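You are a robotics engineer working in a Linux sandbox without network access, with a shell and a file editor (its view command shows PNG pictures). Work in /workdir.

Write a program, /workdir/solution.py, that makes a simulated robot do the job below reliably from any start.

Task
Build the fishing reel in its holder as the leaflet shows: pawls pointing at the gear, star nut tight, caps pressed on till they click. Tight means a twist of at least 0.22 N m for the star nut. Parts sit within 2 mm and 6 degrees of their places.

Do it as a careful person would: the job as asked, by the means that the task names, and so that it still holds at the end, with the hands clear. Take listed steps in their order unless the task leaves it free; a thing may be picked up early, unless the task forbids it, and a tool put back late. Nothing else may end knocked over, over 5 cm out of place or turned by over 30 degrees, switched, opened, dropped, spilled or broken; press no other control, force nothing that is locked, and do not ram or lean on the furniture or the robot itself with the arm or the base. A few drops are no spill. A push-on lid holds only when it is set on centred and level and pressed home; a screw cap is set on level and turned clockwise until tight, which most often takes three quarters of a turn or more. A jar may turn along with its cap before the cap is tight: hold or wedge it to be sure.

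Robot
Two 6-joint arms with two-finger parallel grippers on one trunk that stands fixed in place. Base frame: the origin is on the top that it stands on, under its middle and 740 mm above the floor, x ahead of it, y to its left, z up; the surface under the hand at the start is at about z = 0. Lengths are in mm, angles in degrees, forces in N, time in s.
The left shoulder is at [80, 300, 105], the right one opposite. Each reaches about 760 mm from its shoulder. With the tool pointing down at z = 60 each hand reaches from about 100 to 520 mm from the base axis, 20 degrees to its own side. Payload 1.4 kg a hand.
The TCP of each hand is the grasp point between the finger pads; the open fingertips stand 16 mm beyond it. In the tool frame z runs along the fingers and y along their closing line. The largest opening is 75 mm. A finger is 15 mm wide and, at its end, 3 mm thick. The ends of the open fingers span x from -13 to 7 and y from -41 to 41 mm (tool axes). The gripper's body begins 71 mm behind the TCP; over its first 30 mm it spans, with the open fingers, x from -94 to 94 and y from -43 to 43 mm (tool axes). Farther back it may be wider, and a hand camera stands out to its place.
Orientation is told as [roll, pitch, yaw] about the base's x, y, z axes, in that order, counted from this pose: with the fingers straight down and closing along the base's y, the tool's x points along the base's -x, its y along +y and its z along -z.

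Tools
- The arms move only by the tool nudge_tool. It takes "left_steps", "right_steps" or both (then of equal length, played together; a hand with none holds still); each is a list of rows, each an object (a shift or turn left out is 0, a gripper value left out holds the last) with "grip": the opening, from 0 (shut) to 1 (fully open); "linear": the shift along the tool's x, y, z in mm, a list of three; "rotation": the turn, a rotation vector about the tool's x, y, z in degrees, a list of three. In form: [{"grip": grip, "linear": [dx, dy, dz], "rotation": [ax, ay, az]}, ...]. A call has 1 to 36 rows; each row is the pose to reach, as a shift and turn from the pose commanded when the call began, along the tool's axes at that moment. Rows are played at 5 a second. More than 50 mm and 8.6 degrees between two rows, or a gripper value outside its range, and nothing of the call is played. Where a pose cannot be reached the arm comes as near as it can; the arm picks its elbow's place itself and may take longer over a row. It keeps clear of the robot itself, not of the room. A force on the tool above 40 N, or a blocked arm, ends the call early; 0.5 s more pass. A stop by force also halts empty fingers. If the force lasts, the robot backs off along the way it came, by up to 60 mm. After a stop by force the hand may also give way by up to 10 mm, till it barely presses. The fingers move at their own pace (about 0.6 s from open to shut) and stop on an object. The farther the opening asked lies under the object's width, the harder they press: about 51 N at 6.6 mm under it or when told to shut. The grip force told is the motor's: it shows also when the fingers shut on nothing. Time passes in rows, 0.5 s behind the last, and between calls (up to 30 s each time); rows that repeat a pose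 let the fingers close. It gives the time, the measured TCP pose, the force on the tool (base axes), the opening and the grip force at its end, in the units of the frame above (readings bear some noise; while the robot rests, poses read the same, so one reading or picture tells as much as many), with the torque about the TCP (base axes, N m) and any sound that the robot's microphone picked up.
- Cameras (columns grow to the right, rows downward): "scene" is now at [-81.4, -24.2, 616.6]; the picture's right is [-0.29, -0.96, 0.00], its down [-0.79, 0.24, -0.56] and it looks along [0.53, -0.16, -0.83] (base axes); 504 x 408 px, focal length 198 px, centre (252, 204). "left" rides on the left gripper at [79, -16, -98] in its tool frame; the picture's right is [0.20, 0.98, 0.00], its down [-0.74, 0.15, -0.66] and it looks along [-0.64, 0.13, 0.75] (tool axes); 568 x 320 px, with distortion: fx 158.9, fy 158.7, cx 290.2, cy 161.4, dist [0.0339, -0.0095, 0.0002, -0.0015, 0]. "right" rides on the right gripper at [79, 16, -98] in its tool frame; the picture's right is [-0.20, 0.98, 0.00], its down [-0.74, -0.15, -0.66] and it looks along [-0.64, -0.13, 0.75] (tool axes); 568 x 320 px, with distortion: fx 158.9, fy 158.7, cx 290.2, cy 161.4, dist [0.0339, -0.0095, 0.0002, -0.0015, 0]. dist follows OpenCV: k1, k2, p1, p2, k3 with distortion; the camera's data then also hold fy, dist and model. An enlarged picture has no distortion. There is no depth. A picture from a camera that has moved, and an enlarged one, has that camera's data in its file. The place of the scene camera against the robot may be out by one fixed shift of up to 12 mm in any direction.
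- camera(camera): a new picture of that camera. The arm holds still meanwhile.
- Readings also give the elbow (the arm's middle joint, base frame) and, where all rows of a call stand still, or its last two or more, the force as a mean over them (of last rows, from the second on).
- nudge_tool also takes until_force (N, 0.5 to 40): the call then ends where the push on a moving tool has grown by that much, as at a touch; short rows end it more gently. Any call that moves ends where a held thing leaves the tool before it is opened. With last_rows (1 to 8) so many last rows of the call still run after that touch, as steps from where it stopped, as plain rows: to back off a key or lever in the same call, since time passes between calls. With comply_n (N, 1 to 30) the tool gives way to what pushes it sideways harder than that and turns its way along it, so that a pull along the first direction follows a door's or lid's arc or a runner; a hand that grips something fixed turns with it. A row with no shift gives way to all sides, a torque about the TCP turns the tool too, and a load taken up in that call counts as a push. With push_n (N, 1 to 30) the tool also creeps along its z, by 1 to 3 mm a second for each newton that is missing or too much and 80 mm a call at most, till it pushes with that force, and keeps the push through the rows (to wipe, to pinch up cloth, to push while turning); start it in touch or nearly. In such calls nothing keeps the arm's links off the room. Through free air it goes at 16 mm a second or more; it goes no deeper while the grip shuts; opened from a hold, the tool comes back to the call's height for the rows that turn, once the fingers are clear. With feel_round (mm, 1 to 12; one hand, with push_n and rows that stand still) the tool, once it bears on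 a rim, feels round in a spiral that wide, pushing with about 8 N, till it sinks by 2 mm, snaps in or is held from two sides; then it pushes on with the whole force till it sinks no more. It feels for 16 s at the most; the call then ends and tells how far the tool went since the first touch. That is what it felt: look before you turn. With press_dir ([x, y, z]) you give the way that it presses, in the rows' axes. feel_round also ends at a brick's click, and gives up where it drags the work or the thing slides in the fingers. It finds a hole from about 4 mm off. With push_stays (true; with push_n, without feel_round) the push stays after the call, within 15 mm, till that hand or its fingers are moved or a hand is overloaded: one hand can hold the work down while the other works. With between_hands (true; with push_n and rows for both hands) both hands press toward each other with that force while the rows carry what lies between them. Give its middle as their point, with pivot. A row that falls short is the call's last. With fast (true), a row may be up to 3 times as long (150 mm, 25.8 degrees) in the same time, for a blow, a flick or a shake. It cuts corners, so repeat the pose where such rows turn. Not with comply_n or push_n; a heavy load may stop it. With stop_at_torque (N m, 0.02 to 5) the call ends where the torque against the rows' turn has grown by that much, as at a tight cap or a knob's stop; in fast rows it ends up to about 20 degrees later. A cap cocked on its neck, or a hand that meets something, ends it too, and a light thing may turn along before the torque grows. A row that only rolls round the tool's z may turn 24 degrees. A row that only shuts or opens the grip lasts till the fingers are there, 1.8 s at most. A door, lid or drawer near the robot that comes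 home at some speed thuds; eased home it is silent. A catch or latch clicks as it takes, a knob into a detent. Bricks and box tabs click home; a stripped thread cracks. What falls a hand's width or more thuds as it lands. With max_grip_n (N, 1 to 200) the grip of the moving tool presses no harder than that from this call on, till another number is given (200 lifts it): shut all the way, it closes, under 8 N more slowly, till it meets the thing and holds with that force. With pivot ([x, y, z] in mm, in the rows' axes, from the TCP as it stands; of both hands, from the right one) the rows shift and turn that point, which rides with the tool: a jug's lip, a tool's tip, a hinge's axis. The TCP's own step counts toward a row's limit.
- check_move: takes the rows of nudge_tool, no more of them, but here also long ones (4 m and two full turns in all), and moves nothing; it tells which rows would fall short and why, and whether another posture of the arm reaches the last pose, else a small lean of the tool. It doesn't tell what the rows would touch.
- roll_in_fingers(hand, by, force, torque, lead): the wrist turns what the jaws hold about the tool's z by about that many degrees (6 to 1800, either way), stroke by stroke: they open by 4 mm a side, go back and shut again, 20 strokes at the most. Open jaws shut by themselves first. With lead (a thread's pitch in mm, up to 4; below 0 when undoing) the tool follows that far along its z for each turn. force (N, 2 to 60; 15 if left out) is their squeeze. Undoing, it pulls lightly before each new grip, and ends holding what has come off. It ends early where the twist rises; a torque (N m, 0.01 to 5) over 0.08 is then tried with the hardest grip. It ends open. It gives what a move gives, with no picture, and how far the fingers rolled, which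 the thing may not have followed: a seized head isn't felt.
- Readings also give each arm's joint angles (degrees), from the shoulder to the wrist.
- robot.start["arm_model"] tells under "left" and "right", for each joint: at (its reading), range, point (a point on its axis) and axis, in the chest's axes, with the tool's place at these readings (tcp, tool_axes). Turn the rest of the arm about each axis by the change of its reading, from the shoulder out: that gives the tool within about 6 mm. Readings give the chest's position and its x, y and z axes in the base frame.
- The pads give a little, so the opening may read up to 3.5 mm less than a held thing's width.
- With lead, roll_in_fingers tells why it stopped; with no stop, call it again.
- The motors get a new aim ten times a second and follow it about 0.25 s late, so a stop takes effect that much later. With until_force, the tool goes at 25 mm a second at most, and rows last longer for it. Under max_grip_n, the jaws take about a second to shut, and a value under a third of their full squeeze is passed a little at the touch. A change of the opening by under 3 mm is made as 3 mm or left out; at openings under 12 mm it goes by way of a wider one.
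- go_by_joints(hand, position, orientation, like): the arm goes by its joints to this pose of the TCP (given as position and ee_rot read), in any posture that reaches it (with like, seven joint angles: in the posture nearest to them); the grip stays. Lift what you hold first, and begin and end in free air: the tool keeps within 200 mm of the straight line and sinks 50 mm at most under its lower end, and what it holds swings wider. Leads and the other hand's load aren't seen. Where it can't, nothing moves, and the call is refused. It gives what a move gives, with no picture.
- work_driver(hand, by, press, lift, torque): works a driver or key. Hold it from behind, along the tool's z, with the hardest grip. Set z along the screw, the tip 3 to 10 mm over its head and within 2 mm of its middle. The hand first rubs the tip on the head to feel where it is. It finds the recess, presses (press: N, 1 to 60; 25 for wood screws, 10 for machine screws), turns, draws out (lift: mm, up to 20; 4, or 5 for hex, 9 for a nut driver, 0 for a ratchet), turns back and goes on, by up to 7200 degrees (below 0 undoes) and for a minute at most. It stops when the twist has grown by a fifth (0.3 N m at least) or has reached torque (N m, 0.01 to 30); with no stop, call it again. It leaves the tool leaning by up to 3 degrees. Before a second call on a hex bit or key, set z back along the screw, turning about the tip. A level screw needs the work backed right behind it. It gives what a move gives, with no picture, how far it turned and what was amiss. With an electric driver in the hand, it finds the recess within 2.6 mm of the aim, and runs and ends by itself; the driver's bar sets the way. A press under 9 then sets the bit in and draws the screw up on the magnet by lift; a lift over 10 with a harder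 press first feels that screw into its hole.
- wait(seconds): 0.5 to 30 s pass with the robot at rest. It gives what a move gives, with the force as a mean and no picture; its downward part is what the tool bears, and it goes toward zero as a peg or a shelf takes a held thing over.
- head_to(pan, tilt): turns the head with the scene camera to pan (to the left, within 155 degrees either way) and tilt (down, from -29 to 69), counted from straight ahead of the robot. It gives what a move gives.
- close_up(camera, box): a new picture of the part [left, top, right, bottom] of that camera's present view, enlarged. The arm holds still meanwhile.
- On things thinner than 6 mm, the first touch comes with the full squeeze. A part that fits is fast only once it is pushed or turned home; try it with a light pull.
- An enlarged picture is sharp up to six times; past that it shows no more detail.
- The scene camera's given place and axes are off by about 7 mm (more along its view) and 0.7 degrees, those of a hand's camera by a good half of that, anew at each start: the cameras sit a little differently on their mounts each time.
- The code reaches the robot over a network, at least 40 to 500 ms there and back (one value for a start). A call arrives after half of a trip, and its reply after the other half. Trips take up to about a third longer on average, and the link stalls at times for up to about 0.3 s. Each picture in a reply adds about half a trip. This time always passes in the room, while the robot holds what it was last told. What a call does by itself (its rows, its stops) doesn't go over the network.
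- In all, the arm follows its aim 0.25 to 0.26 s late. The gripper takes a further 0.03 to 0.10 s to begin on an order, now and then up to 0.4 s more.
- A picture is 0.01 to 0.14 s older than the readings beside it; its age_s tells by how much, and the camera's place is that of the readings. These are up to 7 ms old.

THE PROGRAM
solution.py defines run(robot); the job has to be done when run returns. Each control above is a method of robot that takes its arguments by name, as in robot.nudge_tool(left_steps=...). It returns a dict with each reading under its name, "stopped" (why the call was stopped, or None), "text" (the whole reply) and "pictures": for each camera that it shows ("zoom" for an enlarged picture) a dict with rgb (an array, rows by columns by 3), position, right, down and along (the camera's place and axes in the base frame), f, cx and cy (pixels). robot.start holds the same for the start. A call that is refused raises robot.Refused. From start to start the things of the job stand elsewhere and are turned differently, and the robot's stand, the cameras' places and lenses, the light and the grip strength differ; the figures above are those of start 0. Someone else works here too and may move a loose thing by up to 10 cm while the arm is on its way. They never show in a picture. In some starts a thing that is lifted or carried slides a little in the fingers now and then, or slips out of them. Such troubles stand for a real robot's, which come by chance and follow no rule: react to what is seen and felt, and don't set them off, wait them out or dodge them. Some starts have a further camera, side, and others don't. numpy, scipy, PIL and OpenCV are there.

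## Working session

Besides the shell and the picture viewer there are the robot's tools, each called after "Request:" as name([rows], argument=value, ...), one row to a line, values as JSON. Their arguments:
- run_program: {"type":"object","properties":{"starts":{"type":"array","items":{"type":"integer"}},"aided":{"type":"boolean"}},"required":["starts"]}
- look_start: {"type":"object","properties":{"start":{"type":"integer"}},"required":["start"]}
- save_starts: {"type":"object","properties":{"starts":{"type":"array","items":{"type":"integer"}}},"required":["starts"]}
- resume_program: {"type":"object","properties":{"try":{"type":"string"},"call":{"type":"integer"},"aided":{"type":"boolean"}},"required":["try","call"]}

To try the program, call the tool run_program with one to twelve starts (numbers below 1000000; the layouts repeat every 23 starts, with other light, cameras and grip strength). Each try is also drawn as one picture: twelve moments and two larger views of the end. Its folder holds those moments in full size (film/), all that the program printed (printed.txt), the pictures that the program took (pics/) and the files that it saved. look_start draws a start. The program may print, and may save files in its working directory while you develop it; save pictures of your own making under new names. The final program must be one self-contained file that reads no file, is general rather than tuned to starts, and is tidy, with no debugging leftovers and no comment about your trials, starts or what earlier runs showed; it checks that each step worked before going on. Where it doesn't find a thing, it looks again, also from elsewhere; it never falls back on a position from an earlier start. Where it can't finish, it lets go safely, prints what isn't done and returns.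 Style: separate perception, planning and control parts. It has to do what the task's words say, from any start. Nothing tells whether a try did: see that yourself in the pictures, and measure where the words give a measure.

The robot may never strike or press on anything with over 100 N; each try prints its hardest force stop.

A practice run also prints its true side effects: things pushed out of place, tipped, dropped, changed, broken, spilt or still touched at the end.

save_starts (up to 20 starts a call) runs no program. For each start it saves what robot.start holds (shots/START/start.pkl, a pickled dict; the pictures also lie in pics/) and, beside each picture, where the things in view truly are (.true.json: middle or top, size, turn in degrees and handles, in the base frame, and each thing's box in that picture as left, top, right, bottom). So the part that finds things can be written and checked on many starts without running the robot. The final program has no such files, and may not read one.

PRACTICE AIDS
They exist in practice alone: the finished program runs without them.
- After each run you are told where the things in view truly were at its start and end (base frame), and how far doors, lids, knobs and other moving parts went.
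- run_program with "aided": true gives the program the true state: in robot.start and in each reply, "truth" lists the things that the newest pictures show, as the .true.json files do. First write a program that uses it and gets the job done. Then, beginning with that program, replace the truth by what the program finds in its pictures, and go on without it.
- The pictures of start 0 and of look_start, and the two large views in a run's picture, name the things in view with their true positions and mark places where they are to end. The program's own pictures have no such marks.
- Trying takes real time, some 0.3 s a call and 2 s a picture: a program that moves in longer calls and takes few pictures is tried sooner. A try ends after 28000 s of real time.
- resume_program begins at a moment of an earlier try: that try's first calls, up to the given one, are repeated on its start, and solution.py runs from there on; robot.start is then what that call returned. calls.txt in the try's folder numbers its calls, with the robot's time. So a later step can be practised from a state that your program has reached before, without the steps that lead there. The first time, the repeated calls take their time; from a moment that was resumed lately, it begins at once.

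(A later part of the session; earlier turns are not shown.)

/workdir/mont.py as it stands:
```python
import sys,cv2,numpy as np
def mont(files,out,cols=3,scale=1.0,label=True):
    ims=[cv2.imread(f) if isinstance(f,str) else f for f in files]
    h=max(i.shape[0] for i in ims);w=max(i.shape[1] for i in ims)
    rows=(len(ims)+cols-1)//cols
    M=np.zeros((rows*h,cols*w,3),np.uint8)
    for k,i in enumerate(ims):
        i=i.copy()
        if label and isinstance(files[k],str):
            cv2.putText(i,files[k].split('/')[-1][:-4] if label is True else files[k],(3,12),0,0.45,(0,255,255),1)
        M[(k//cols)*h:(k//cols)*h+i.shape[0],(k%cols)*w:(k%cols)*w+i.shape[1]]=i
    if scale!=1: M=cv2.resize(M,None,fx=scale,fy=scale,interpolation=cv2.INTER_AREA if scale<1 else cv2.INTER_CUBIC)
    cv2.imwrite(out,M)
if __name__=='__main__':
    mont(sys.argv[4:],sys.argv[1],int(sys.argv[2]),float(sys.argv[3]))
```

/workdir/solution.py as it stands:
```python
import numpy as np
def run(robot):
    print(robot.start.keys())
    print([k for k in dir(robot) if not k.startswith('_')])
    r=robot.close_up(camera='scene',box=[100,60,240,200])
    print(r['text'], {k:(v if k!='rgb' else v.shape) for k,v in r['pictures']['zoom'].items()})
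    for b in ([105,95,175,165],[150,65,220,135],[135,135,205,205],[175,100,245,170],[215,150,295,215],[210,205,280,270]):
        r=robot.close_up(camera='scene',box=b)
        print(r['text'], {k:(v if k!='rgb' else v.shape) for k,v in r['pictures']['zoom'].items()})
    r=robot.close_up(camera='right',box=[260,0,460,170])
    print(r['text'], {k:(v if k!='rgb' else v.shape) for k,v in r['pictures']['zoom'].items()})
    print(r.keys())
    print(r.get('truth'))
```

View /workdir/v/a.png

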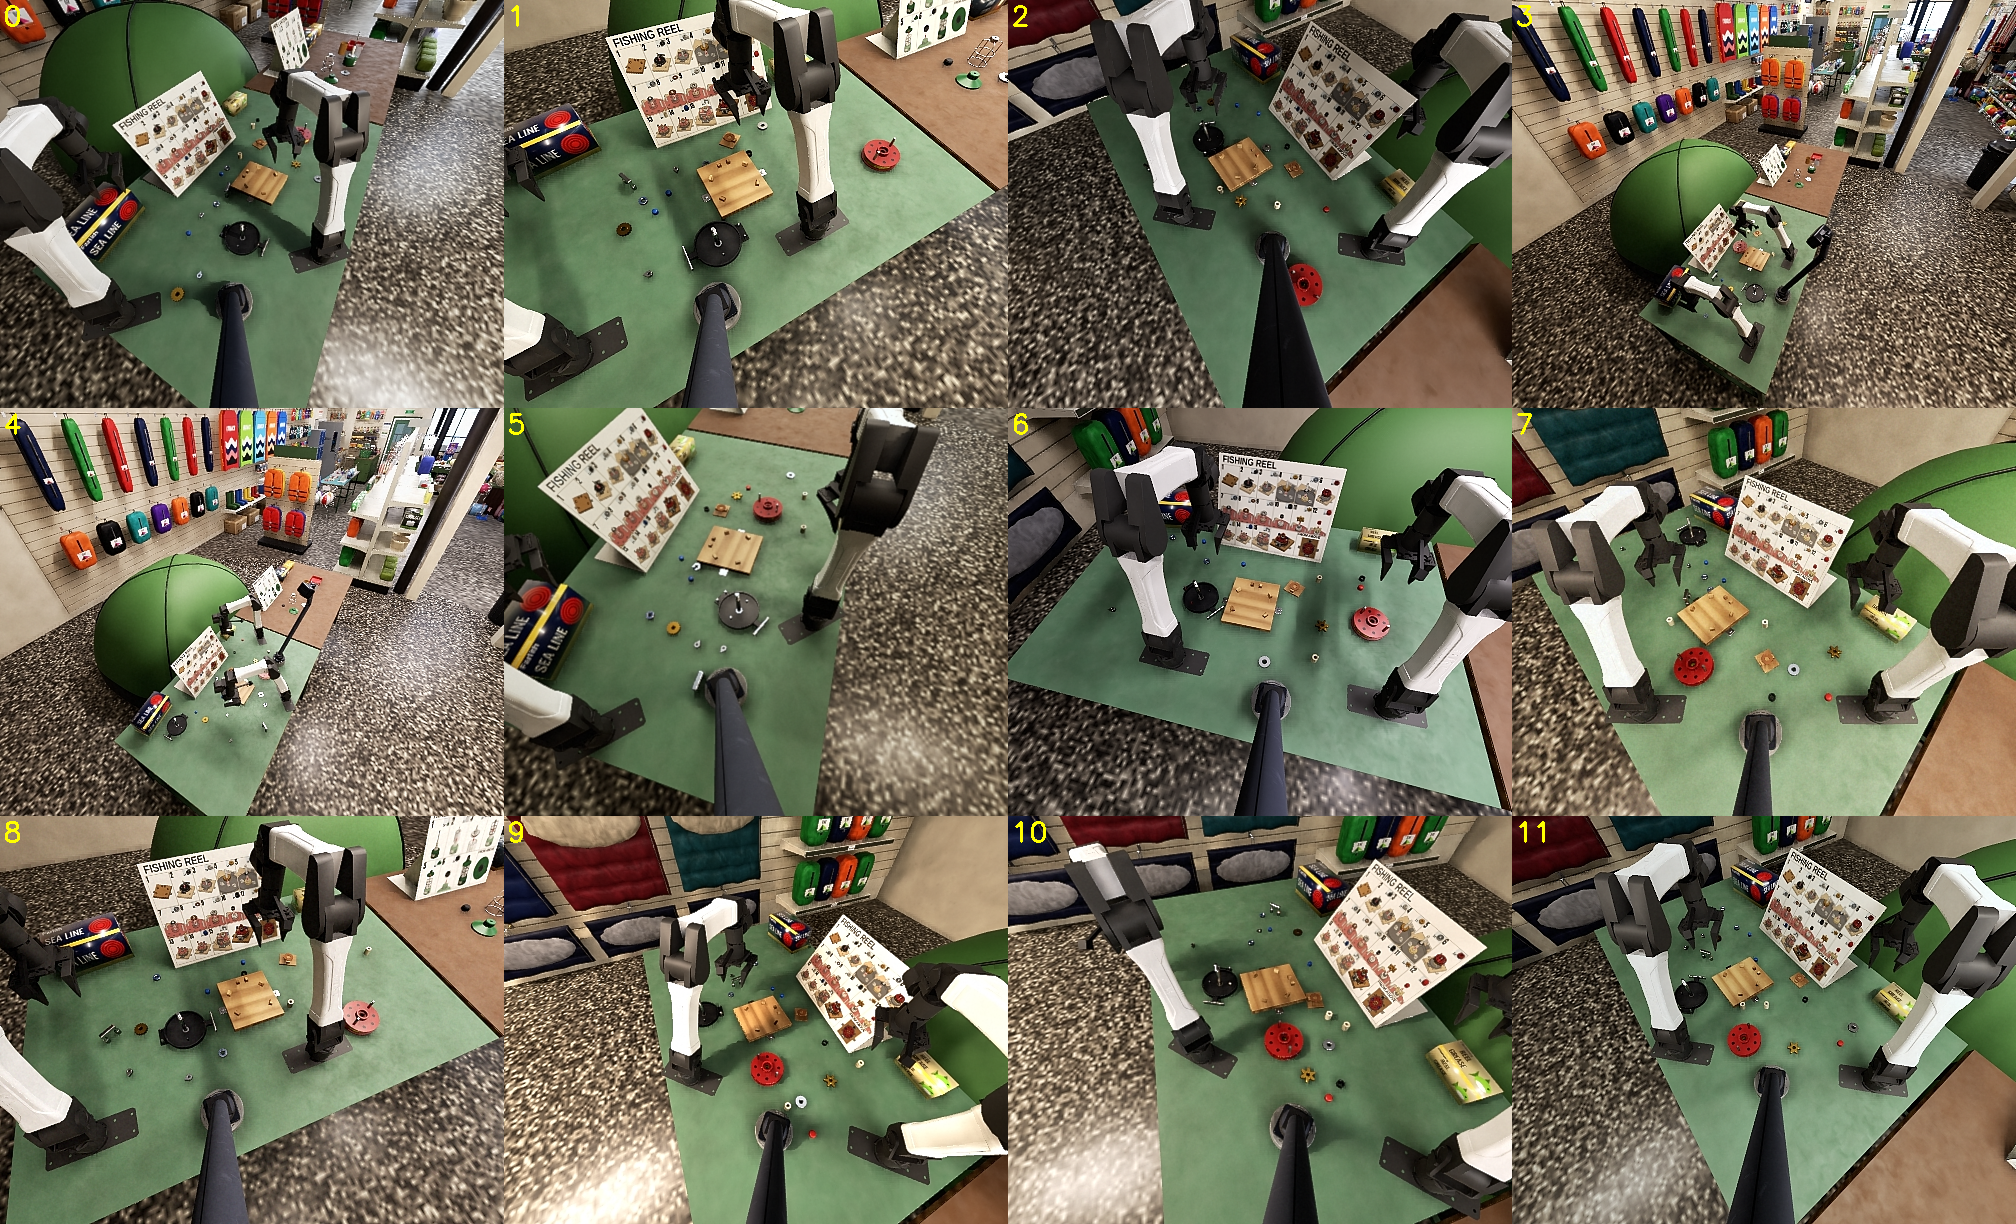

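View /workdir/v/b.png

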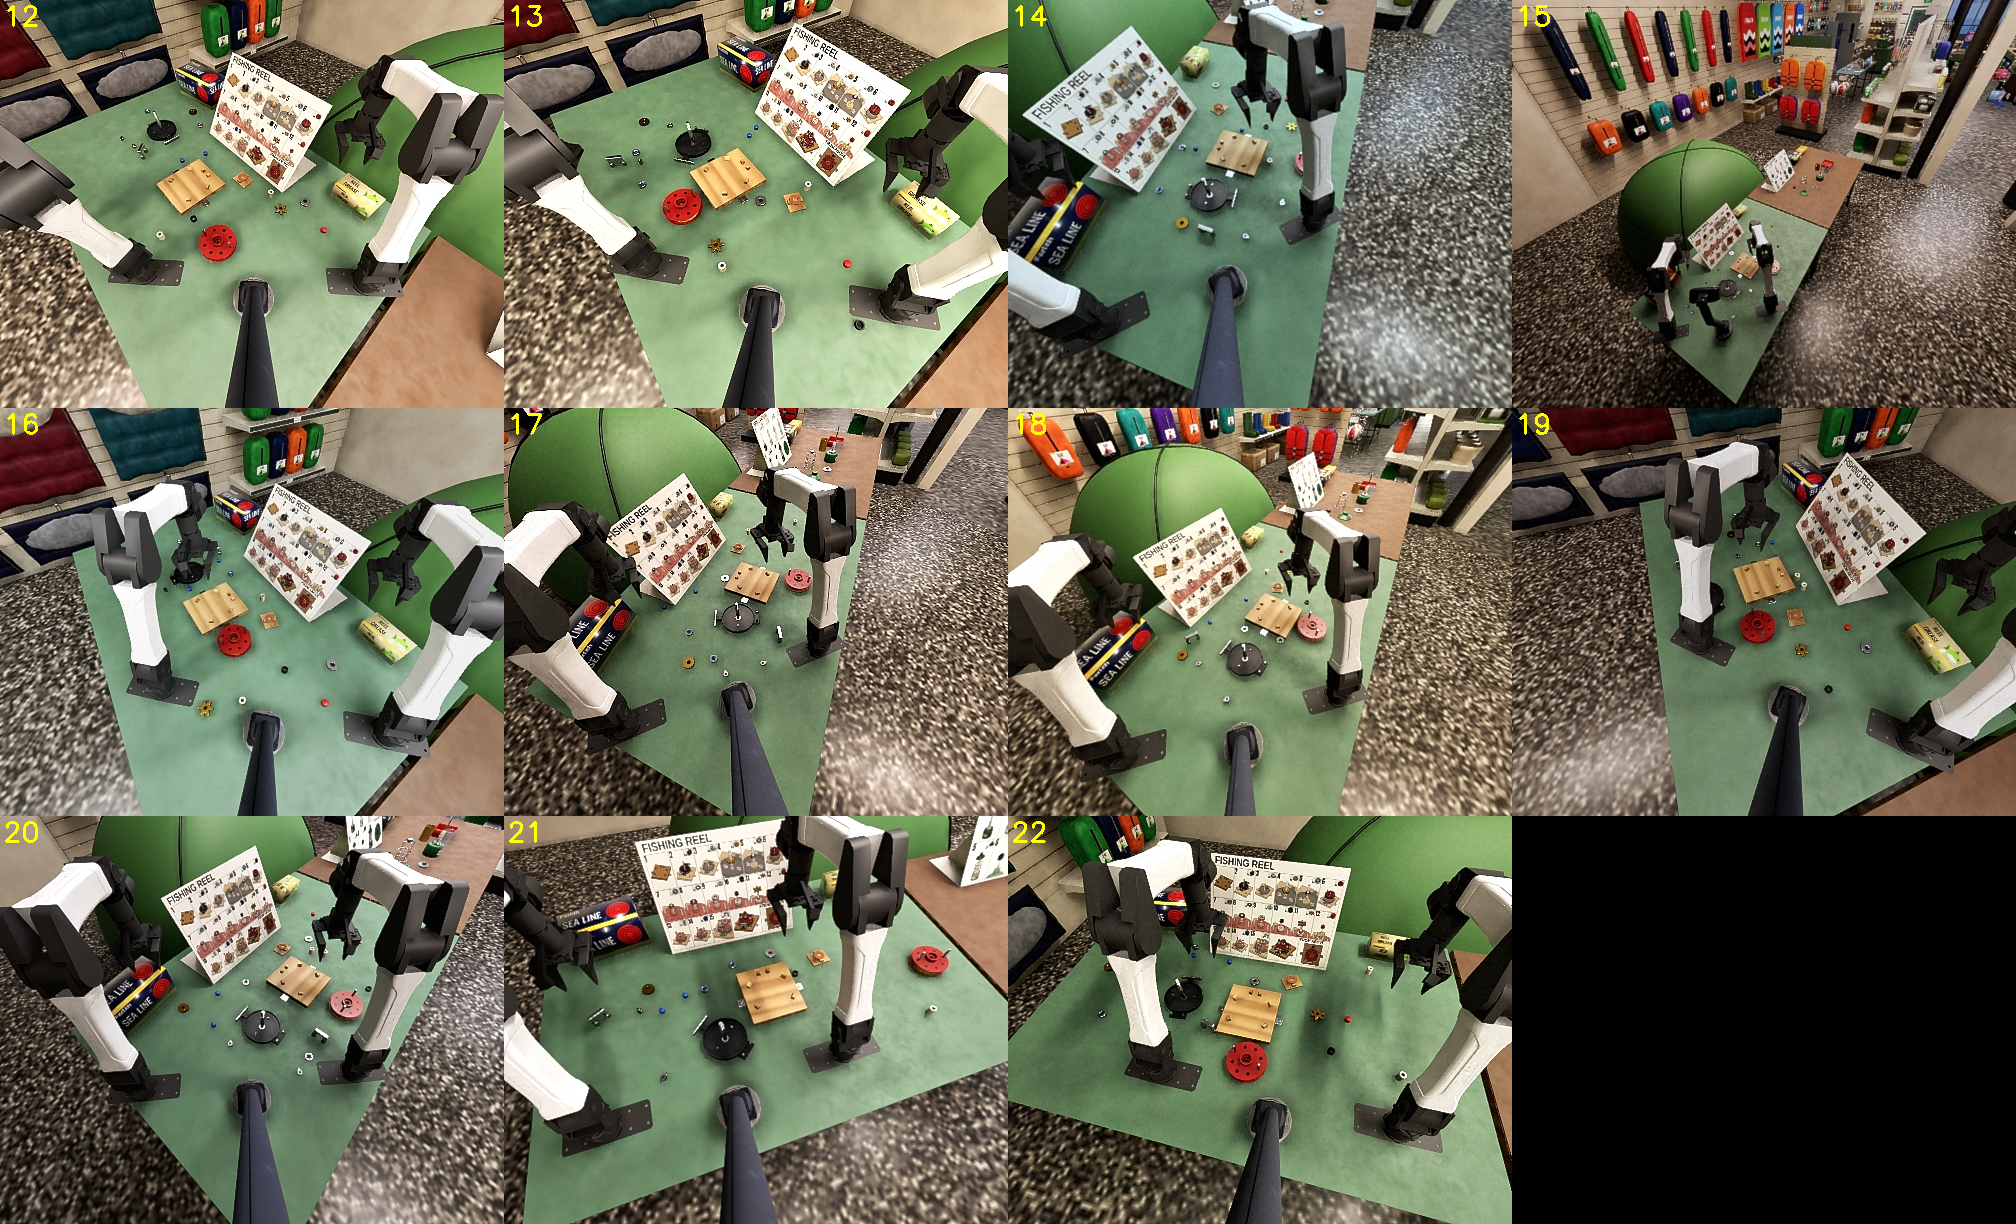

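```bash
cd /workdir; mkdir -p dev exp; cat > dev/base0.py <<'EOF'
import numpy as np, time, pickle, cv2
from scipy.spatial.transform import Rotation as Rot
R0=np.diag([-1.,1,-1])
def rpy(r): return Rot.from_euler('xyz',r,degrees=True).as_matrix()@R0
def to_rpy(R): return Rot.from_matrix(R@R0).as_euler('xyz',degrees=True)
def rv(v): return Rot.from_rotvec(v,degrees=True).as_matrix()
def lg(R): return Rot.from_matrix(R).as_rotvec(degrees=True)
LOG=[]
def strip(r):
    o={k:v for k,v in r.items() if k not in('pictures',)}
    o['pictures']={c:dict(p) for c,p in r.get('pictures',{}).items()}
    return o
class Arm:
    def __init__(s,robot,side):
        s.r=robot;s.side=side;s.last=robot.start
        s.p=np.array(robot.start[side+'_position'],float);s.R=rpy(robot.start[side+'_ee_rot'])
    def pos(s): return np.array(s.last[s.side+'_position'],float)
    def rot(s): return rpy(s.last[s.side+'_ee_rot'])
    def go(s,p=None,R=None,grip=None,step=30,astep=7,hold=0,**kw):
        p=s.p if p is None else np.array(p,float);R=s.R if R is None else R
        d=s.R.T@(p-s.p);w=lg(s.R.T@R)
        n=max(1,int(np.ceil(max(np.linalg.norm(d)/step,np.linalg.norm(w)/astep))))
        rows=[dict(linear=list(d*k/n),rotation=list(w*k/n)) for k in list(range(1,n+1))+[n]*hold]
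        if grip is not None: rows[0]['grip']=grip
        t=time.time()
        s.last=s.r.nudge_tool(**{s.side+'_steps':rows},**kw)
        s.p=p;s.R=R
        print('go',np.round(p,1),np.round(to_rpy(R),1),'->',s.last[s.side+'_position'],s.last[s.side+'_ee_rot'],'F',s.last[s.side+'_force'],s.last['stopped'],'t',s.last['t'],list(s.last.get('pictures',{})),'wall %.2f'%(time.time()-t))
        LOG.append(('go',s.side,p,R,strip(s.last)))
        return s.last
def shot(robot,cam,box=None):
    t=time.time()
    r=robot.camera(camera=cam) if box is None else robot.close_up(camera=cam,box=[float(b) for b in box])
    LOG.append(('pic',cam,box,strip(r)))
    print('pic',cam,box,'wall %.2f'%(time.time()-t))
    return list(r['pictures'].values())[0]
def save(): pickle.dump(LOG,open('log.pkl','wb'))
EOF
cat > exp/e1.py <<'EOF'
def run(robot):
    a=Arm(robot,'right')
    r=a.go()
    print(r['text'])
    a.go(a.p+[0,0,60])
    print(shot(robot,'right').keys())
    # look at the leaflet
    a.go([400,-230,200],rpy([0,0,45]))
    shot(robot,'right')
    a.go([450,-160,190],rpy([0,-10,48]))
    shot(robot,'right')
    for x in (100,230,360):
        for y in (20,100):
            shot(robot,'right',[x,y,x+142,y+80])
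    a.go([400,-230,120],rpy([0,0,0]))
    shot(robot,'right')
    for k in range(6):
        a.go(a.p+[1,0,0])
    for k in range(6):
        a.go(a.p+[-1,0,0])
    for k in range(6):
        a.go(a.p+[0,1,0])
    for k in range(6):
        a.go(a.p+[0,-1,0])
    for k in range(6):
        a.go(a.p+[0,0,2])
    for k in range(6):
        a.go(a.p+[0,0,-2])
    print(robot.wait(seconds=3)['text'])
    save()
EOF
cat dev/base0.py exp/e1.py > solution.py
```

```text
(no output)
```

Request:
run_program(starts=[0])

```text
start 0: the program ran to its end; ended at 41 s after 52 calls; force stops 0; side effects: none; picture: runs/005_start0/film.png
truly, at the start (base frame, mm): reel back plate middle [184.0, -76.0, 49.0], turned 140.0 degrees; check pawl middle [107.0, 82.0, 5.0], turned -32.0 degrees; ratchet gear middle [70.0, 152.0, 5.0], turned 41.0 degrees; ball bearing middle [520.0, -95.0, 4.0], turned 180.0 degrees; line spool middle [628.0, -484.0, 29.0], turned 125.0 degrees; ball bearing middle [349.0, -14.0, 4.0], turned -120.0 degrees; cork washer middle [633.0, -281.0, 17.0], turned -59.0 degrees; pressure plate middle [353.0, -442.0, 4.0], turned 97.0 degrees; spacer sleeve middle [815.0, -326.0, 6.0], turned -22.0 degrees; reel handle middle [764.0, -285.0, 13.0], turned 85.0 degrees; reel handle middle [571.0, -165.0, 13.0], turned -42.0 degrees; line guard middle [391.0, -70.0, 21.0], turned 149.0 degrees; star nut middle [455.0, -388.0, 6.0], turned 153.0 degrees; spindle cap middle [687.0, -345.0, 7.0], turned 49.0 degrees; handle cap middle [493.0, -63.0, 7.0], turned 124.0 degrees; sea line box middle [354.0, 354.0, 55.0], turned -37.0 degrees
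truly, at the end (base frame, mm): reel back plate middle [184.0, -76.0, 49.0], turned 140.0 degrees; check pawl middle [107.0, 82.0, 5.0], turned -32.0 degrees; ratchet gear middle [70.0, 152.0, 5.0], turned 41.0 degrees; ball bearing middle [520.0, -95.0, 4.0], turned 180.0 degrees; line spool middle [628.0, -484.0, 29.0], turned 125.0 degrees; pressure plate middle [353.0, -442.0, 4.0], turned 97.0 degrees; spacer sleeve middle [815.0, -326.0, 6.0], turned -22.0 degrees; reel handle middle [764.0, -285.0, 13.0], turned 85.0 degrees; reel handle middle [571.0, -165.0, 13.0], turned -42.0 degrees; line guard middle [391.0, -70.0, 21.0], turned 149.0 degrees; star nut middle [455.0, -388.0, 6.0], turned 153.0 degrees; spindle cap middle [687.0, -345.0, 7.0], turned 49.0 degrees; handle cap middle [493.0, -63.0, 7.0], turned 124.0 degrees; sea line box middle [354.0, 354.0, 55.0], turned -37.0 degrees; washer rest middle [633.0, -281.0, 8.0], turned -59.0 degrees; leaflet middle [639.0, 36.0, 133.0], turned -47.0 degrees
0.3, 1.1] None t 26.3 [] wall 0.51
go [ 400. -229.  120.] [0. 0. 0.] -> [397.1, -265.4, 70.7] [-0.1, 0.6, -25.7] F [0.3, -1.1, 0.0] None t 27.1 [] wall 0.50
go [ 400. -230.  120.] [0. 0. 0.] -> [397.1, -265.6, 70.7] [-0.1, 0.6, -25.7] F [1.0, 0.4, 0.0] None t 27.9 [] wall 0.48
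go [ 400. -230.  122.] [0. 0. 0.] -> [396.8, -266.0, 71.0] [-0.1, 0.7, -25.7] F [0.7, 0.2, -0.7] None t 28.8 [] wall 0.64
go [ 400. -230.  124.] [0. 0. 0.] -> [395.8, -266.0, 72.2] [-0.2, 0.7, -25.7] F [0.0, -0.2, 0.1] None t 29.6 [] wall 0.47
go [ 400. -230.  126.] [0. 0. 0.] -> [394.4, -266.5, 72.9] [-0.3, 1.0, -25.7] F [1.0, 0.8, -2.1] None t 30.4 [] wall 0.48
go [ 400. -230.  128.] [0. 0. 0.] -> [393.2, -265.9, 74.5] [-0.4, 1.2, -25.6] F [0.1, -0.4, -2.0] None t 31.2 [] wall 0.48
go [ 400. -230.  130.] [0. 0. 0.] -> [394.2, -266.1, 77.4] [-0.3, 1.0, -25.7] F [0.0, 0.8, -1.2] None t 32.0 [] wall 0.48
go [ 400. -230.  132.] [0. 0. 0.] -> [394.2, -266.1, 79.2] [-0.3, 1.1, -25.7] F [0.9, 0.6, -1.3] None t 32.8 [] wall 0.48
go [ 400. -230.  130.] [0. 0. 0.] -> [394.5, -266.2, 79.1] [-0.3, 1.0, -25.7] F [2.2, -0.1, -0.4] None t 33.7 [] wall 0.51
go [ 400. -230.  128.] [0. 0. 0.] -> [394.8, -266.4, 79.0] [-0.3, 0.9, -25.7] F [1.2, 1.0, 0.5] None t 34.5 [] wall 0.62
go [ 400. -230.  126.] [0. 0. 0.] -> [396.0, -266.1, 77.9] [-0.1, 0.7, -25.7] F [2.4, 0.6, 1.3] None t 35.3 [] wall 0.49
go [ 400. -230.  124.] [0. 0. 0.] -> [396.4, -266.6, 77.0] [-0.1, 0.6, -25.7] F [1.5, 0.4, 0.5] None t 36.1 [] wall 0.46
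go [ 400. -230.  122.] [0. 0. 0.] -> [395.2, -266.2, 74.0] [-0.1, 0.6, -25.6] F [3.2, 0.6, 0.9] None t 37.0 [] wall 0.47
go [ 400. -230.  120.] [0. 0. 0.] -> [396.3, -266.6, 73.9] [0.0, 0.4, -25.6] F [1.1, 0.4, 1.0] None t 37.8 [] wall 0.45
t: 41.4
left_position: [397.5, 295.4, 130.4]
left_ee_rot: [-0.4, -0.1, 0.0]
left_force: [-0.6, 0.1, -0.2]
left_mean force: [-0.1, 0.05, -0.1]
left_ft_torque: [-0.04, -0.01, 0.02]
left_finger_gap: 75.0
left_finger_force: 0.1
left_joint angles: [0.5, 24.7, 0.0, 73.2, 82.0, 89.6, 0.5]
left_elbow: [189.9, 299.2, 344.9]
right_position: [396.3, -266.6, 73.9]
right_ee_rot: [0.0, 0.4, -25.6]
right_force: [2.1, 0.5, 0.8]
right_mean force: [1.69, 0.4, 0.5]
right_ft_torque: [0.03, 0.04, -0.02]
right_finger_gap: 75.0
right_finger_force: 0.0
right_joint angles: [2.1, 24.1, 0.0, 86.9, 69.3, 89.8, 27.8]
right_elbow: [188.0, -295.1, 345.8]
chest position: [-0.1, -0.0, 105.0]
chest axes: [[1.0, 0.0, 0.0], [0.0, 1.0, 0.0], [0.0, 0.0, 1.0]]
head pan, tilt: [-17.1, 56.0]
```

```bash
cd /workdir; d=$(ls -d runs/* | tail -1); ls $d $d/pics; cat $d/printed.txt
```

```text
runs/005_start0:
calls.txt
film
film.png
log.pkl
pics
printed.txt
solution.py

runs/005_start0/pics:
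000_left.json
000_left.png
000_right.json
000_right.png
000_scene.json
000_scene.png
003_right.json
003_right.png
005_right.json
005_right.png
007_right.json
007_right.png
008_zoom.json
008_zoom.png
010_zoom.json
010_zoom.png
011_zoom.json
011_zoom.png
012_zoom.json
012_zoom.png
013_zoom.json
013_zoom.png
014_zoom.json
014_zoom.png
016_right.json
016_right.png
go [ 395.6 -295.8  124.2] [ 0.4  1.2 -0.1] -> [395.6, -295.5, 124.2] [0.4, 1.2, 0.0] F [-0.1, 0.4, -0.1] None t 0.8 [] wall 0.45
t: 0.8
left_position: [397.5, 295.4, 130.4]
left_ee_rot: [-0.4, -0.1, 0.0]
left_force: [0.0, -0.8, -0.1]
left_mean force: [0.12, -0.09, -0.03]
left_ft_torque: [-0.01, -0.03, -0.02]
left_finger_gap: 75.0
left_finger_force: 0.0
left_joint angles: [0.5, 24.7, 0.0, 73.2, 82.0, 89.6, 0.5]
left_elbow: [189.9, 299.2, 344.9]
right_position: [395.6, -295.5, 124.2]
right_ee_rot: [0.4, 1.2, 0.0]
right_force: [-0.1, 0.4, -0.1]
right_mean force: [-0.03, -0.06, -0.07]
right_ft_torque: [-0.03, 0.02, 0.0]
right_finger_gap: 75.0
right_finger_force: 0.2
right_joint angles: [0.5, 25.4, 0.0, 73.8, 82.0, 89.6, 0.5]
right_elbow: [193.0, -299.2, 343.9]
right joints allow a turn about the tool's z of: [120.0, -120.0]
chest position: [-0.1, -0.0, 105.0]
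chest axes: [[1.0, 0.0, 0.0], [0.0, 1.0, 0.0], [0.0, 0.0, 1.0]]
head pan, tilt: [-17.1, 56.0]
go [ 395.6 -295.8  184.2] [ 0.4  1.2 -0.1] -> [393.2, -295.5, 148.7] [0.4, 1.1, 0.0] F [-2.5, -0.1, -1.0] None t 1.8 [] wall 0.58
pic right None wall 0.49
dict_keys(['position', 'right', 'down', 'along', 'f', 'cx', 'cy', 'fy', 'dist', 'model', 'age_s', 'rgb'])
go [ 400. -230.  200.] [ 0.  0. 45.] -> [394.7, -267.8, 150.4] [0.5, 0.5, 18.6] F [-0.6, 0.6, -0.5] None t 3.4 [] wall 0.86
pic right None wall 0.50
go [ 450. -160.  190.] [  0. -10.  48.] -> [468.0, -230.3, 144.2] [-0.2, -9.4, 22.0] F [-4.4, -1.2, -2.3] None t 4.8 [] wall 0.81
pic right None wall 0.47
pic right [100, 20, 242, 100] wall 0.38
pic right [100, 100, 242, 180] wall 0.43
pic right [230, 20, 372, 100] wall 0.33
pic right [230, 100, 372, 180] wall 0.35
pic right [360, 20, 502, 100] wall 0.34
pic right [360, 100, 502, 180] wall 0.33
go [ 400. -230.  120.] [0. 0. 0.] -> [396.0, -266.1, 69.8] [-0.1, 0.8, -25.0] F [2.8, 0.4, 0.8] None t 8.0 [] wall 1.26
pic right None wall 0.58
go [ 401. -230.  120.] [0. 0. 0.] -> [395.9, -266.2, 69.8] [-0.2, 0.8, -25.0] F [2.2, 0.0, 0.2] None t 8.9 [] wall 0.53
go [ 402. -230.  120.] [0. 0. 0.] -> [396.0, -266.5, 69.8] [-0.2, 0.8, -25.0] F [1.4, 0.6, 0.4] None t 9.8 [] wall 0.50
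go [ 403. -230.  120.] [0. 0. 0.] -> [396.2, -267.2, 70.1] [-0.2, 0.8, -25.1] F [0.3, -0.1, -0.4] None t 10.6 [] wall 0.55
go [ 404. -230.  120.] [0. 0. 0.] -> [396.2, -267.2, 70.1] [-0.2, 0.8, -25.1] F [-1.2, 0.3, -1.2] None t 11.5 [] wall 0.58
go [ 405. -230.  120.] [0. 0. 0.] -> [398.2, -267.9, 71.3] [0.0, 0.5, -25.3] F [-2.8, 0.3, -1.5] None t 12.3 [] wall 0.46
go [ 406. -230.  120.] [0. 0. 0.] -> [399.6, -268.0, 72.6] [0.1, 0.2, -25.3] F [-1.7, 0.1, -0.6] None t 13.1 [] wall 0.44
go [ 405. -230.  120.] [0. 0. 0.] -> [399.7, -268.1, 72.6] [0.1, 0.2, -25.3] F [0.2, 0.0, -0.3] None t 13.9 [] wall 0.44
go [ 404. -230.  120.] [0. 0. 0.] -> [399.6, -268.1, 72.7] [0.1, 0.2, -25.3] F [0.5, 0.5, -0.2] None t 14.8 [] wall 0.46
go [ 403. -230.  120.] [0. 0. 0.] -> [399.6, -267.5, 72.6] [0.1, 0.2, -25.3] F [-0.2, 0.1, -0.2] None t 15.6 [] wall 0.47
go [ 402. -230.  120.] [0. 0. 0.] -> [399.8, -267.1, 72.7] [0.1, 0.1, -25.3] F [1.7, 1.4, -0.2] None t 16.4 [] wall 0.48
go [ 401. -230.  120.] [0. 0. 0.] -> [399.8, -267.1, 72.6] [0.1, 0.2, -25.3] F [1.2, 0.0, 0.5] None t 17.2 [] wall 0.62
go [ 400. -230.  120.] [0. 0. 0.] -> [397.2, -266.6, 71.0] [-0.1, 0.6, -25.3] F [1.9, -0.4, 0.0] None t 18.0 [] wall 0.49
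go [ 400. -229.  120.] [0. 0. 0.] -> [397.1, -266.2, 71.0] [-0.1, 0.6, -25.4] F [0.7, -0.6, -1.1] None t 18.9 [] wall 0.52
go [ 400. -228.  120.] [0. 0. 0.] -> [397.2, -266.3, 71.0] [-0.1, 0.6, -25.4] F [2.7, 0.1, 0.6] None t 19.7 [] wall 0.47
go [ 400. -227.  120.] [0. 0. 0.] -> [397.1, -265.5, 70.8] [-0.1, 0.6, -25.5] F [0.3, -0.1, -0.3] None t 20.5 [] wall 0.52
go [ 400. -226.  120.] [0. 0. 0.] -> [397.2, -264.9, 71.0] [-0.1, 0.6, -25.5] F [-0.4, 0.6, 0.2] None t 21.4 [] wall 0.50
go [ 400. -225.  120.] [0. 0. 0.] -> [396.9, -264.2, 70.9] [-0.1, 0.6, -25.5] F [0.1, -0.4, 0.1] None t 22.2 [] wall 0.49
go [ 400. -224.  120.] [0. 0. 0.] -> [396.9, -264.0, 70.9] [-0.1, 0.6, -25.5] F [-0.2, -0.9, -0.8] None t 23.0 [] wall 0.63
go [ 400. -225.  120.] [0. 0. 0.] -> [396.9, -264.0, 70.9] [-0.1, 0.6, -25.5] F [0.5, -1.0, -0.3] None t 23.8 [] wall 0.48
go [ 400. -226.  120.] [0. 0. 0.] -> [397.0, -263.9, 70.8] [-0.1, 0.6, -25.5] F [-1.5, -0.4, -0.7] None t 24.6 [] wall 0.47
go [ 400. -227.  120.] [0. 0. 0.] -> [397.0, -265.2, 70.8] [-0.1, 0.6, -25.7] F [0.3, 0.6, -0.2] None t 25.4 [] wall 0.50
go [ 400. -228.  120.] [0. 0. 0.] -> [397.0, -265.0, 70.7] [-0.1, 0.6, -25.7] F [1.3, 0.3, 1.1] None t 26.3 [] wall 0.51
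go [ 400. -229.  120.] [0. 0. 0.] -> [397.1, -265.4, 70.7] [-0.1, 0.6, -25.7] F [0.3, -1.1, 0.0] None t 27.1 [] wall 0.50
go [ 400. -230.  120.] [0. 0. 0.] -> [397.1, -265.6, 70.7] [-0.1, 0.6, -25.7] F [1.0, 0.4, 0.0] None t 27.9 [] wall 0.48
go [ 400. -230.  122.] [0. 0. 0.] -> [396.8, -266.0, 71.0] [-0.1, 0.7, -25.7] F [0.7, 0.2, -0.7] None t 28.8 [] wall 0.64
go [ 400. -230.  124.] [0. 0. 0.] -> [395.8, -266.0, 72.2] [-0.2, 0.7, -25.7] F [0.0, -0.2, 0.1] None t 29.6 [] wall 0.47
go [ 400. -230.  126.] [0. 0. 0.] -> [394.4, -266.5, 72.9] [-0.3, 1.0, -25.7] F [1.0, 0.8, -2.1] None t 30.4 [] wall 0.48
go [ 400. -230.  128.] [0. 0. 0.] -> [393.2, -265.9, 74.5] [-0.4, 1.2, -25.6] F [0.1, -0.4, -2.0] None t 31.2 [] wall 0.48
go [ 400. -230.  130.] [0. 0. 0.] -> [394.2, -266.1, 77.4] [-0.3, 1.0, -25.7] F [0.0, 0.8, -1.2] None t 32.0 [] wall 0.48
go [ 400. -230.  132.] [0. 0. 0.] -> [394.2, -266.1, 79.2] [-0.3, 1.1, -25.7] F [0.9, 0.6, -1.3] None t 32.8 [] wall 0.48
go [ 400. -230.  130.] [0. 0. 0.] -> [394.5, -266.2, 79.1] [-0.3, 1.0, -25.7] F [2.2, -0.1, -0.4] None t 33.7 [] wall 0.51
go [ 400. -230.  128.] [0. 0. 0.] -> [394.8, -266.4, 79.0] [-0.3, 0.9, -25.7] F [1.2, 1.0, 0.5] None t 34.5 [] wall 0.62
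go [ 400. -230.  126.] [0. 0. 0.] -> [396.0, -266.1, 77.9] [-0.1, 0.7, -25.7] F [2.4, 0.6, 1.3] None t 35.3 [] wall 0.49
go [ 400. -230.  124.] [0. 0. 0.] -> [396.4, -266.6, 77.0] [-0.1, 0.6, -25.7] F [1.5, 0.4, 0.5] None t 36.1 [] wall 0.46
go [ 400. -230.  122.] [0. 0. 0.] -> [395.2, -266.2, 74.0] [-0.1, 0.6, -25.6] F [3.2, 0.6, 0.9] None t 37.0 [] wall 0.47
go [ 400. -230.  120.] [0. 0. 0.] -> [396.3, -266.6, 73.9] [0.0, 0.4, -25.6] F [1.1, 0.4, 1.0] None t 37.8 [] wall 0.45
t: 41.4
left_position: [397.5, 295.4, 130.4]
left_ee_rot: [-0.4, -0.1, 0.0]
left_force: [-0.6, 0.1, -0.2]
left_mean force: [-0.1, 0.05, -0.1]
left_ft_torque: [-0.04, -0.01, 0.02]
left_finger_gap: 75.0
left_finger_force: 0.1
left_joint angles: [0.5, 24.7, 0.0, 73.2, 82.0, 89.6, 0.5]
left_elbow: [189.9, 299.2, 344.9]
right_position: [396.3, -266.6, 73.9]
right_ee_rot: [0.0, 0.4, -25.6]
right_force: [2.1, 0.5, 0.8]
right_mean force: [1.69, 0.4, 0.5]
right_ft_torque: [0.03, 0.04, -0.02]
right_finger_gap: 75.0
right_finger_force: 0.0
right_joint angles: [2.1, 24.1, 0.0, 86.9, 69.3, 89.8, 27.8]
right_elbow: [188.0, -295.1, 345.8]
chest position: [-0.1, -0.0, 105.0]
chest axes: [[1.0, 0.0, 0.0], [0.0, 1.0, 0.0], [0.0, 0.0, 1.0]]
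head pan, tilt: [-17.1, 56.0]
```

```bash
cd /workdir; python3 - <<'EOF'
import pickle
L=pickle.load(open('runs/005_start0/log.pkl','rb'))
for e in L[:8]:
    if e[0]=='go':
        print([l for l in e[-1]['text'].split('\n') if not l.startswith('left')],'\n')
EOF
head -20 runs/005_start0/calls.txt; python3 mont.py v/a.png 3 1 runs/005_start0/pics/0{03,05,07,16}_right.png runs/005_start0/pics/*zoom.png
```

```text
['t: 0.8', 'right_position: [395.6, -295.5, 124.2]', 'right_ee_rot: [0.4, 1.2, 0.0]', 'right_force: [-0.1, 0.4, -0.1]', 'right_mean force: [-0.03, -0.06, -0.07]', 'right_ft_torque: [-0.03, 0.02, 0.0]', 'right_finger_gap: 75.0', 'right_finger_force: 0.2', 'right_joint angles: [0.5, 25.4, 0.0, 73.8, 82.0, 89.6, 0.5]', 'right_elbow: [193.0, -299.2, 343.9]', "right joints allow a turn about the tool's z of: [120.0, -120.0]", 'chest position: [-0.1, -0.0, 105.0]', 'chest axes: [[1.0, 0.0, 0.0], [0.0, 1.0, 0.0], [0.0, 0.0, 1.0]]', 'head pan, tilt: [-17.1, 56.0]'] 

['t: 1.8', 'right_position: [393.2, -295.5, 148.7]', 'right_ee_rot: [0.4, 1.1, 0.0]', 'right_force: [-2.5, -0.1, -1.0]', 'right_ft_torque: [-0.01, 0.01, -0.01]', 'right_finger_gap: 75.0', 'right_finger_force: 0.1', 'right_joint angles: [0.5, 25.5, 0.0, 68.1, 87.6, 89.6, 0.5]', 'right_elbow: [194.0, -298.9, 343.0]', 'right hand out of reach, approached as far as the arm can: row 2 (row 2: joint 4 at its end (1 is at the shoulder); short by 15.0 mm and 0.0 degrees)', "right joints allow a turn about the tool's z of: [120.0, -120.0]", 'chest position: [-0.1, -0.0, 105.0]', 'chest axes: [[1.0, 0.0, 0.0], [0.0, 1.0, 0.0], [0.0, 0.0, 1.0]]', 'head pan, tilt: [-17.1, 56.0]'] 

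['t: 3.4', 'right_position: [394.7, -267.8, 150.4]', 'right_ee_rot: [0.5, 0.5, 18.6]', 'right_force: [-0.6, 0.6, -0.5]', 'right_ft_torque: [-0.03, -0.03, -0.01]', 'right_finger_gap: 75.0', 'right_finger_force: 0.1', 'right_joint angles: [6.8, 25.5, 0.0, 67.5, 87.6, 89.6, -11.8]', 'right_elbow: [193.0, -284.1, 342.9]', 'right hand out of reach, approached as far as the arm can: row 4 (row 4: joint 4 at its end (1 is at the shoulder); short by 11.0 mm and 6.0 degrees)', "right joints allow a turn about the tool's z of: [130.0, -110.0]", 'chest position: [-0.1, -0.0, 105.0]', 'chest axes: [[1.0, 0.0, 0.0], [0.0, 1.0, 0.0], [0.0, 0.0, 1.0]]', 'head pan, tilt: [-17.1, 56.0]'] 

['t: 4.8', 'right_position: [468.0, -230.3, 144.2]', 'right_ee_rot: [-0.2, -9.4, 22.0]', 'right_force: [-4.4, -1.2, -2.3]', 'right_ft_torque: [-0.02, 0.04, 0.0]', 'right_finger_gap: 75.0', 'right_finger_force: 0.1', 'right_joint angles: [10.2, 36.0, 0.0, 51.8, 83.0, 88.3, -11.6]', 'right_elbow: [232.0, -269.1, 319.1]', "right joints allow a turn about the tool's z of: [130.0, -110.0]", 'chest position: [-0.1, -0.0, 105.0]', 'chest axes: [[1.0, 0.0, 0.0], [0.0, 1.0, 0.0], [0.0, 0.0, 1.0]]', 'head pan, tilt: [-17.1, 56.0]'] 

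1 0.8 s nudge_tool
2 1.8 s nudge_tool
3 1.9 s camera
4 3.4 s nudge_tool
5 3.5 s camera
6 4.8 s nudge_tool
7 4.9 s camera
8 5.0 s close_up
9 5.2 s close_up
10 5.4 s close_up
11 5.6 s close_up
12 5.7 s close_up
13 5.9 s close_up
14 8.0 s nudge_tool
15 8.1 s camera
16 8.9 s nudge_tool
17 9.8 s nudge_tool
18 10.6 s nudge_tool
19 11.5 s nudge_tool
20 12.3 s nudge_tool
```

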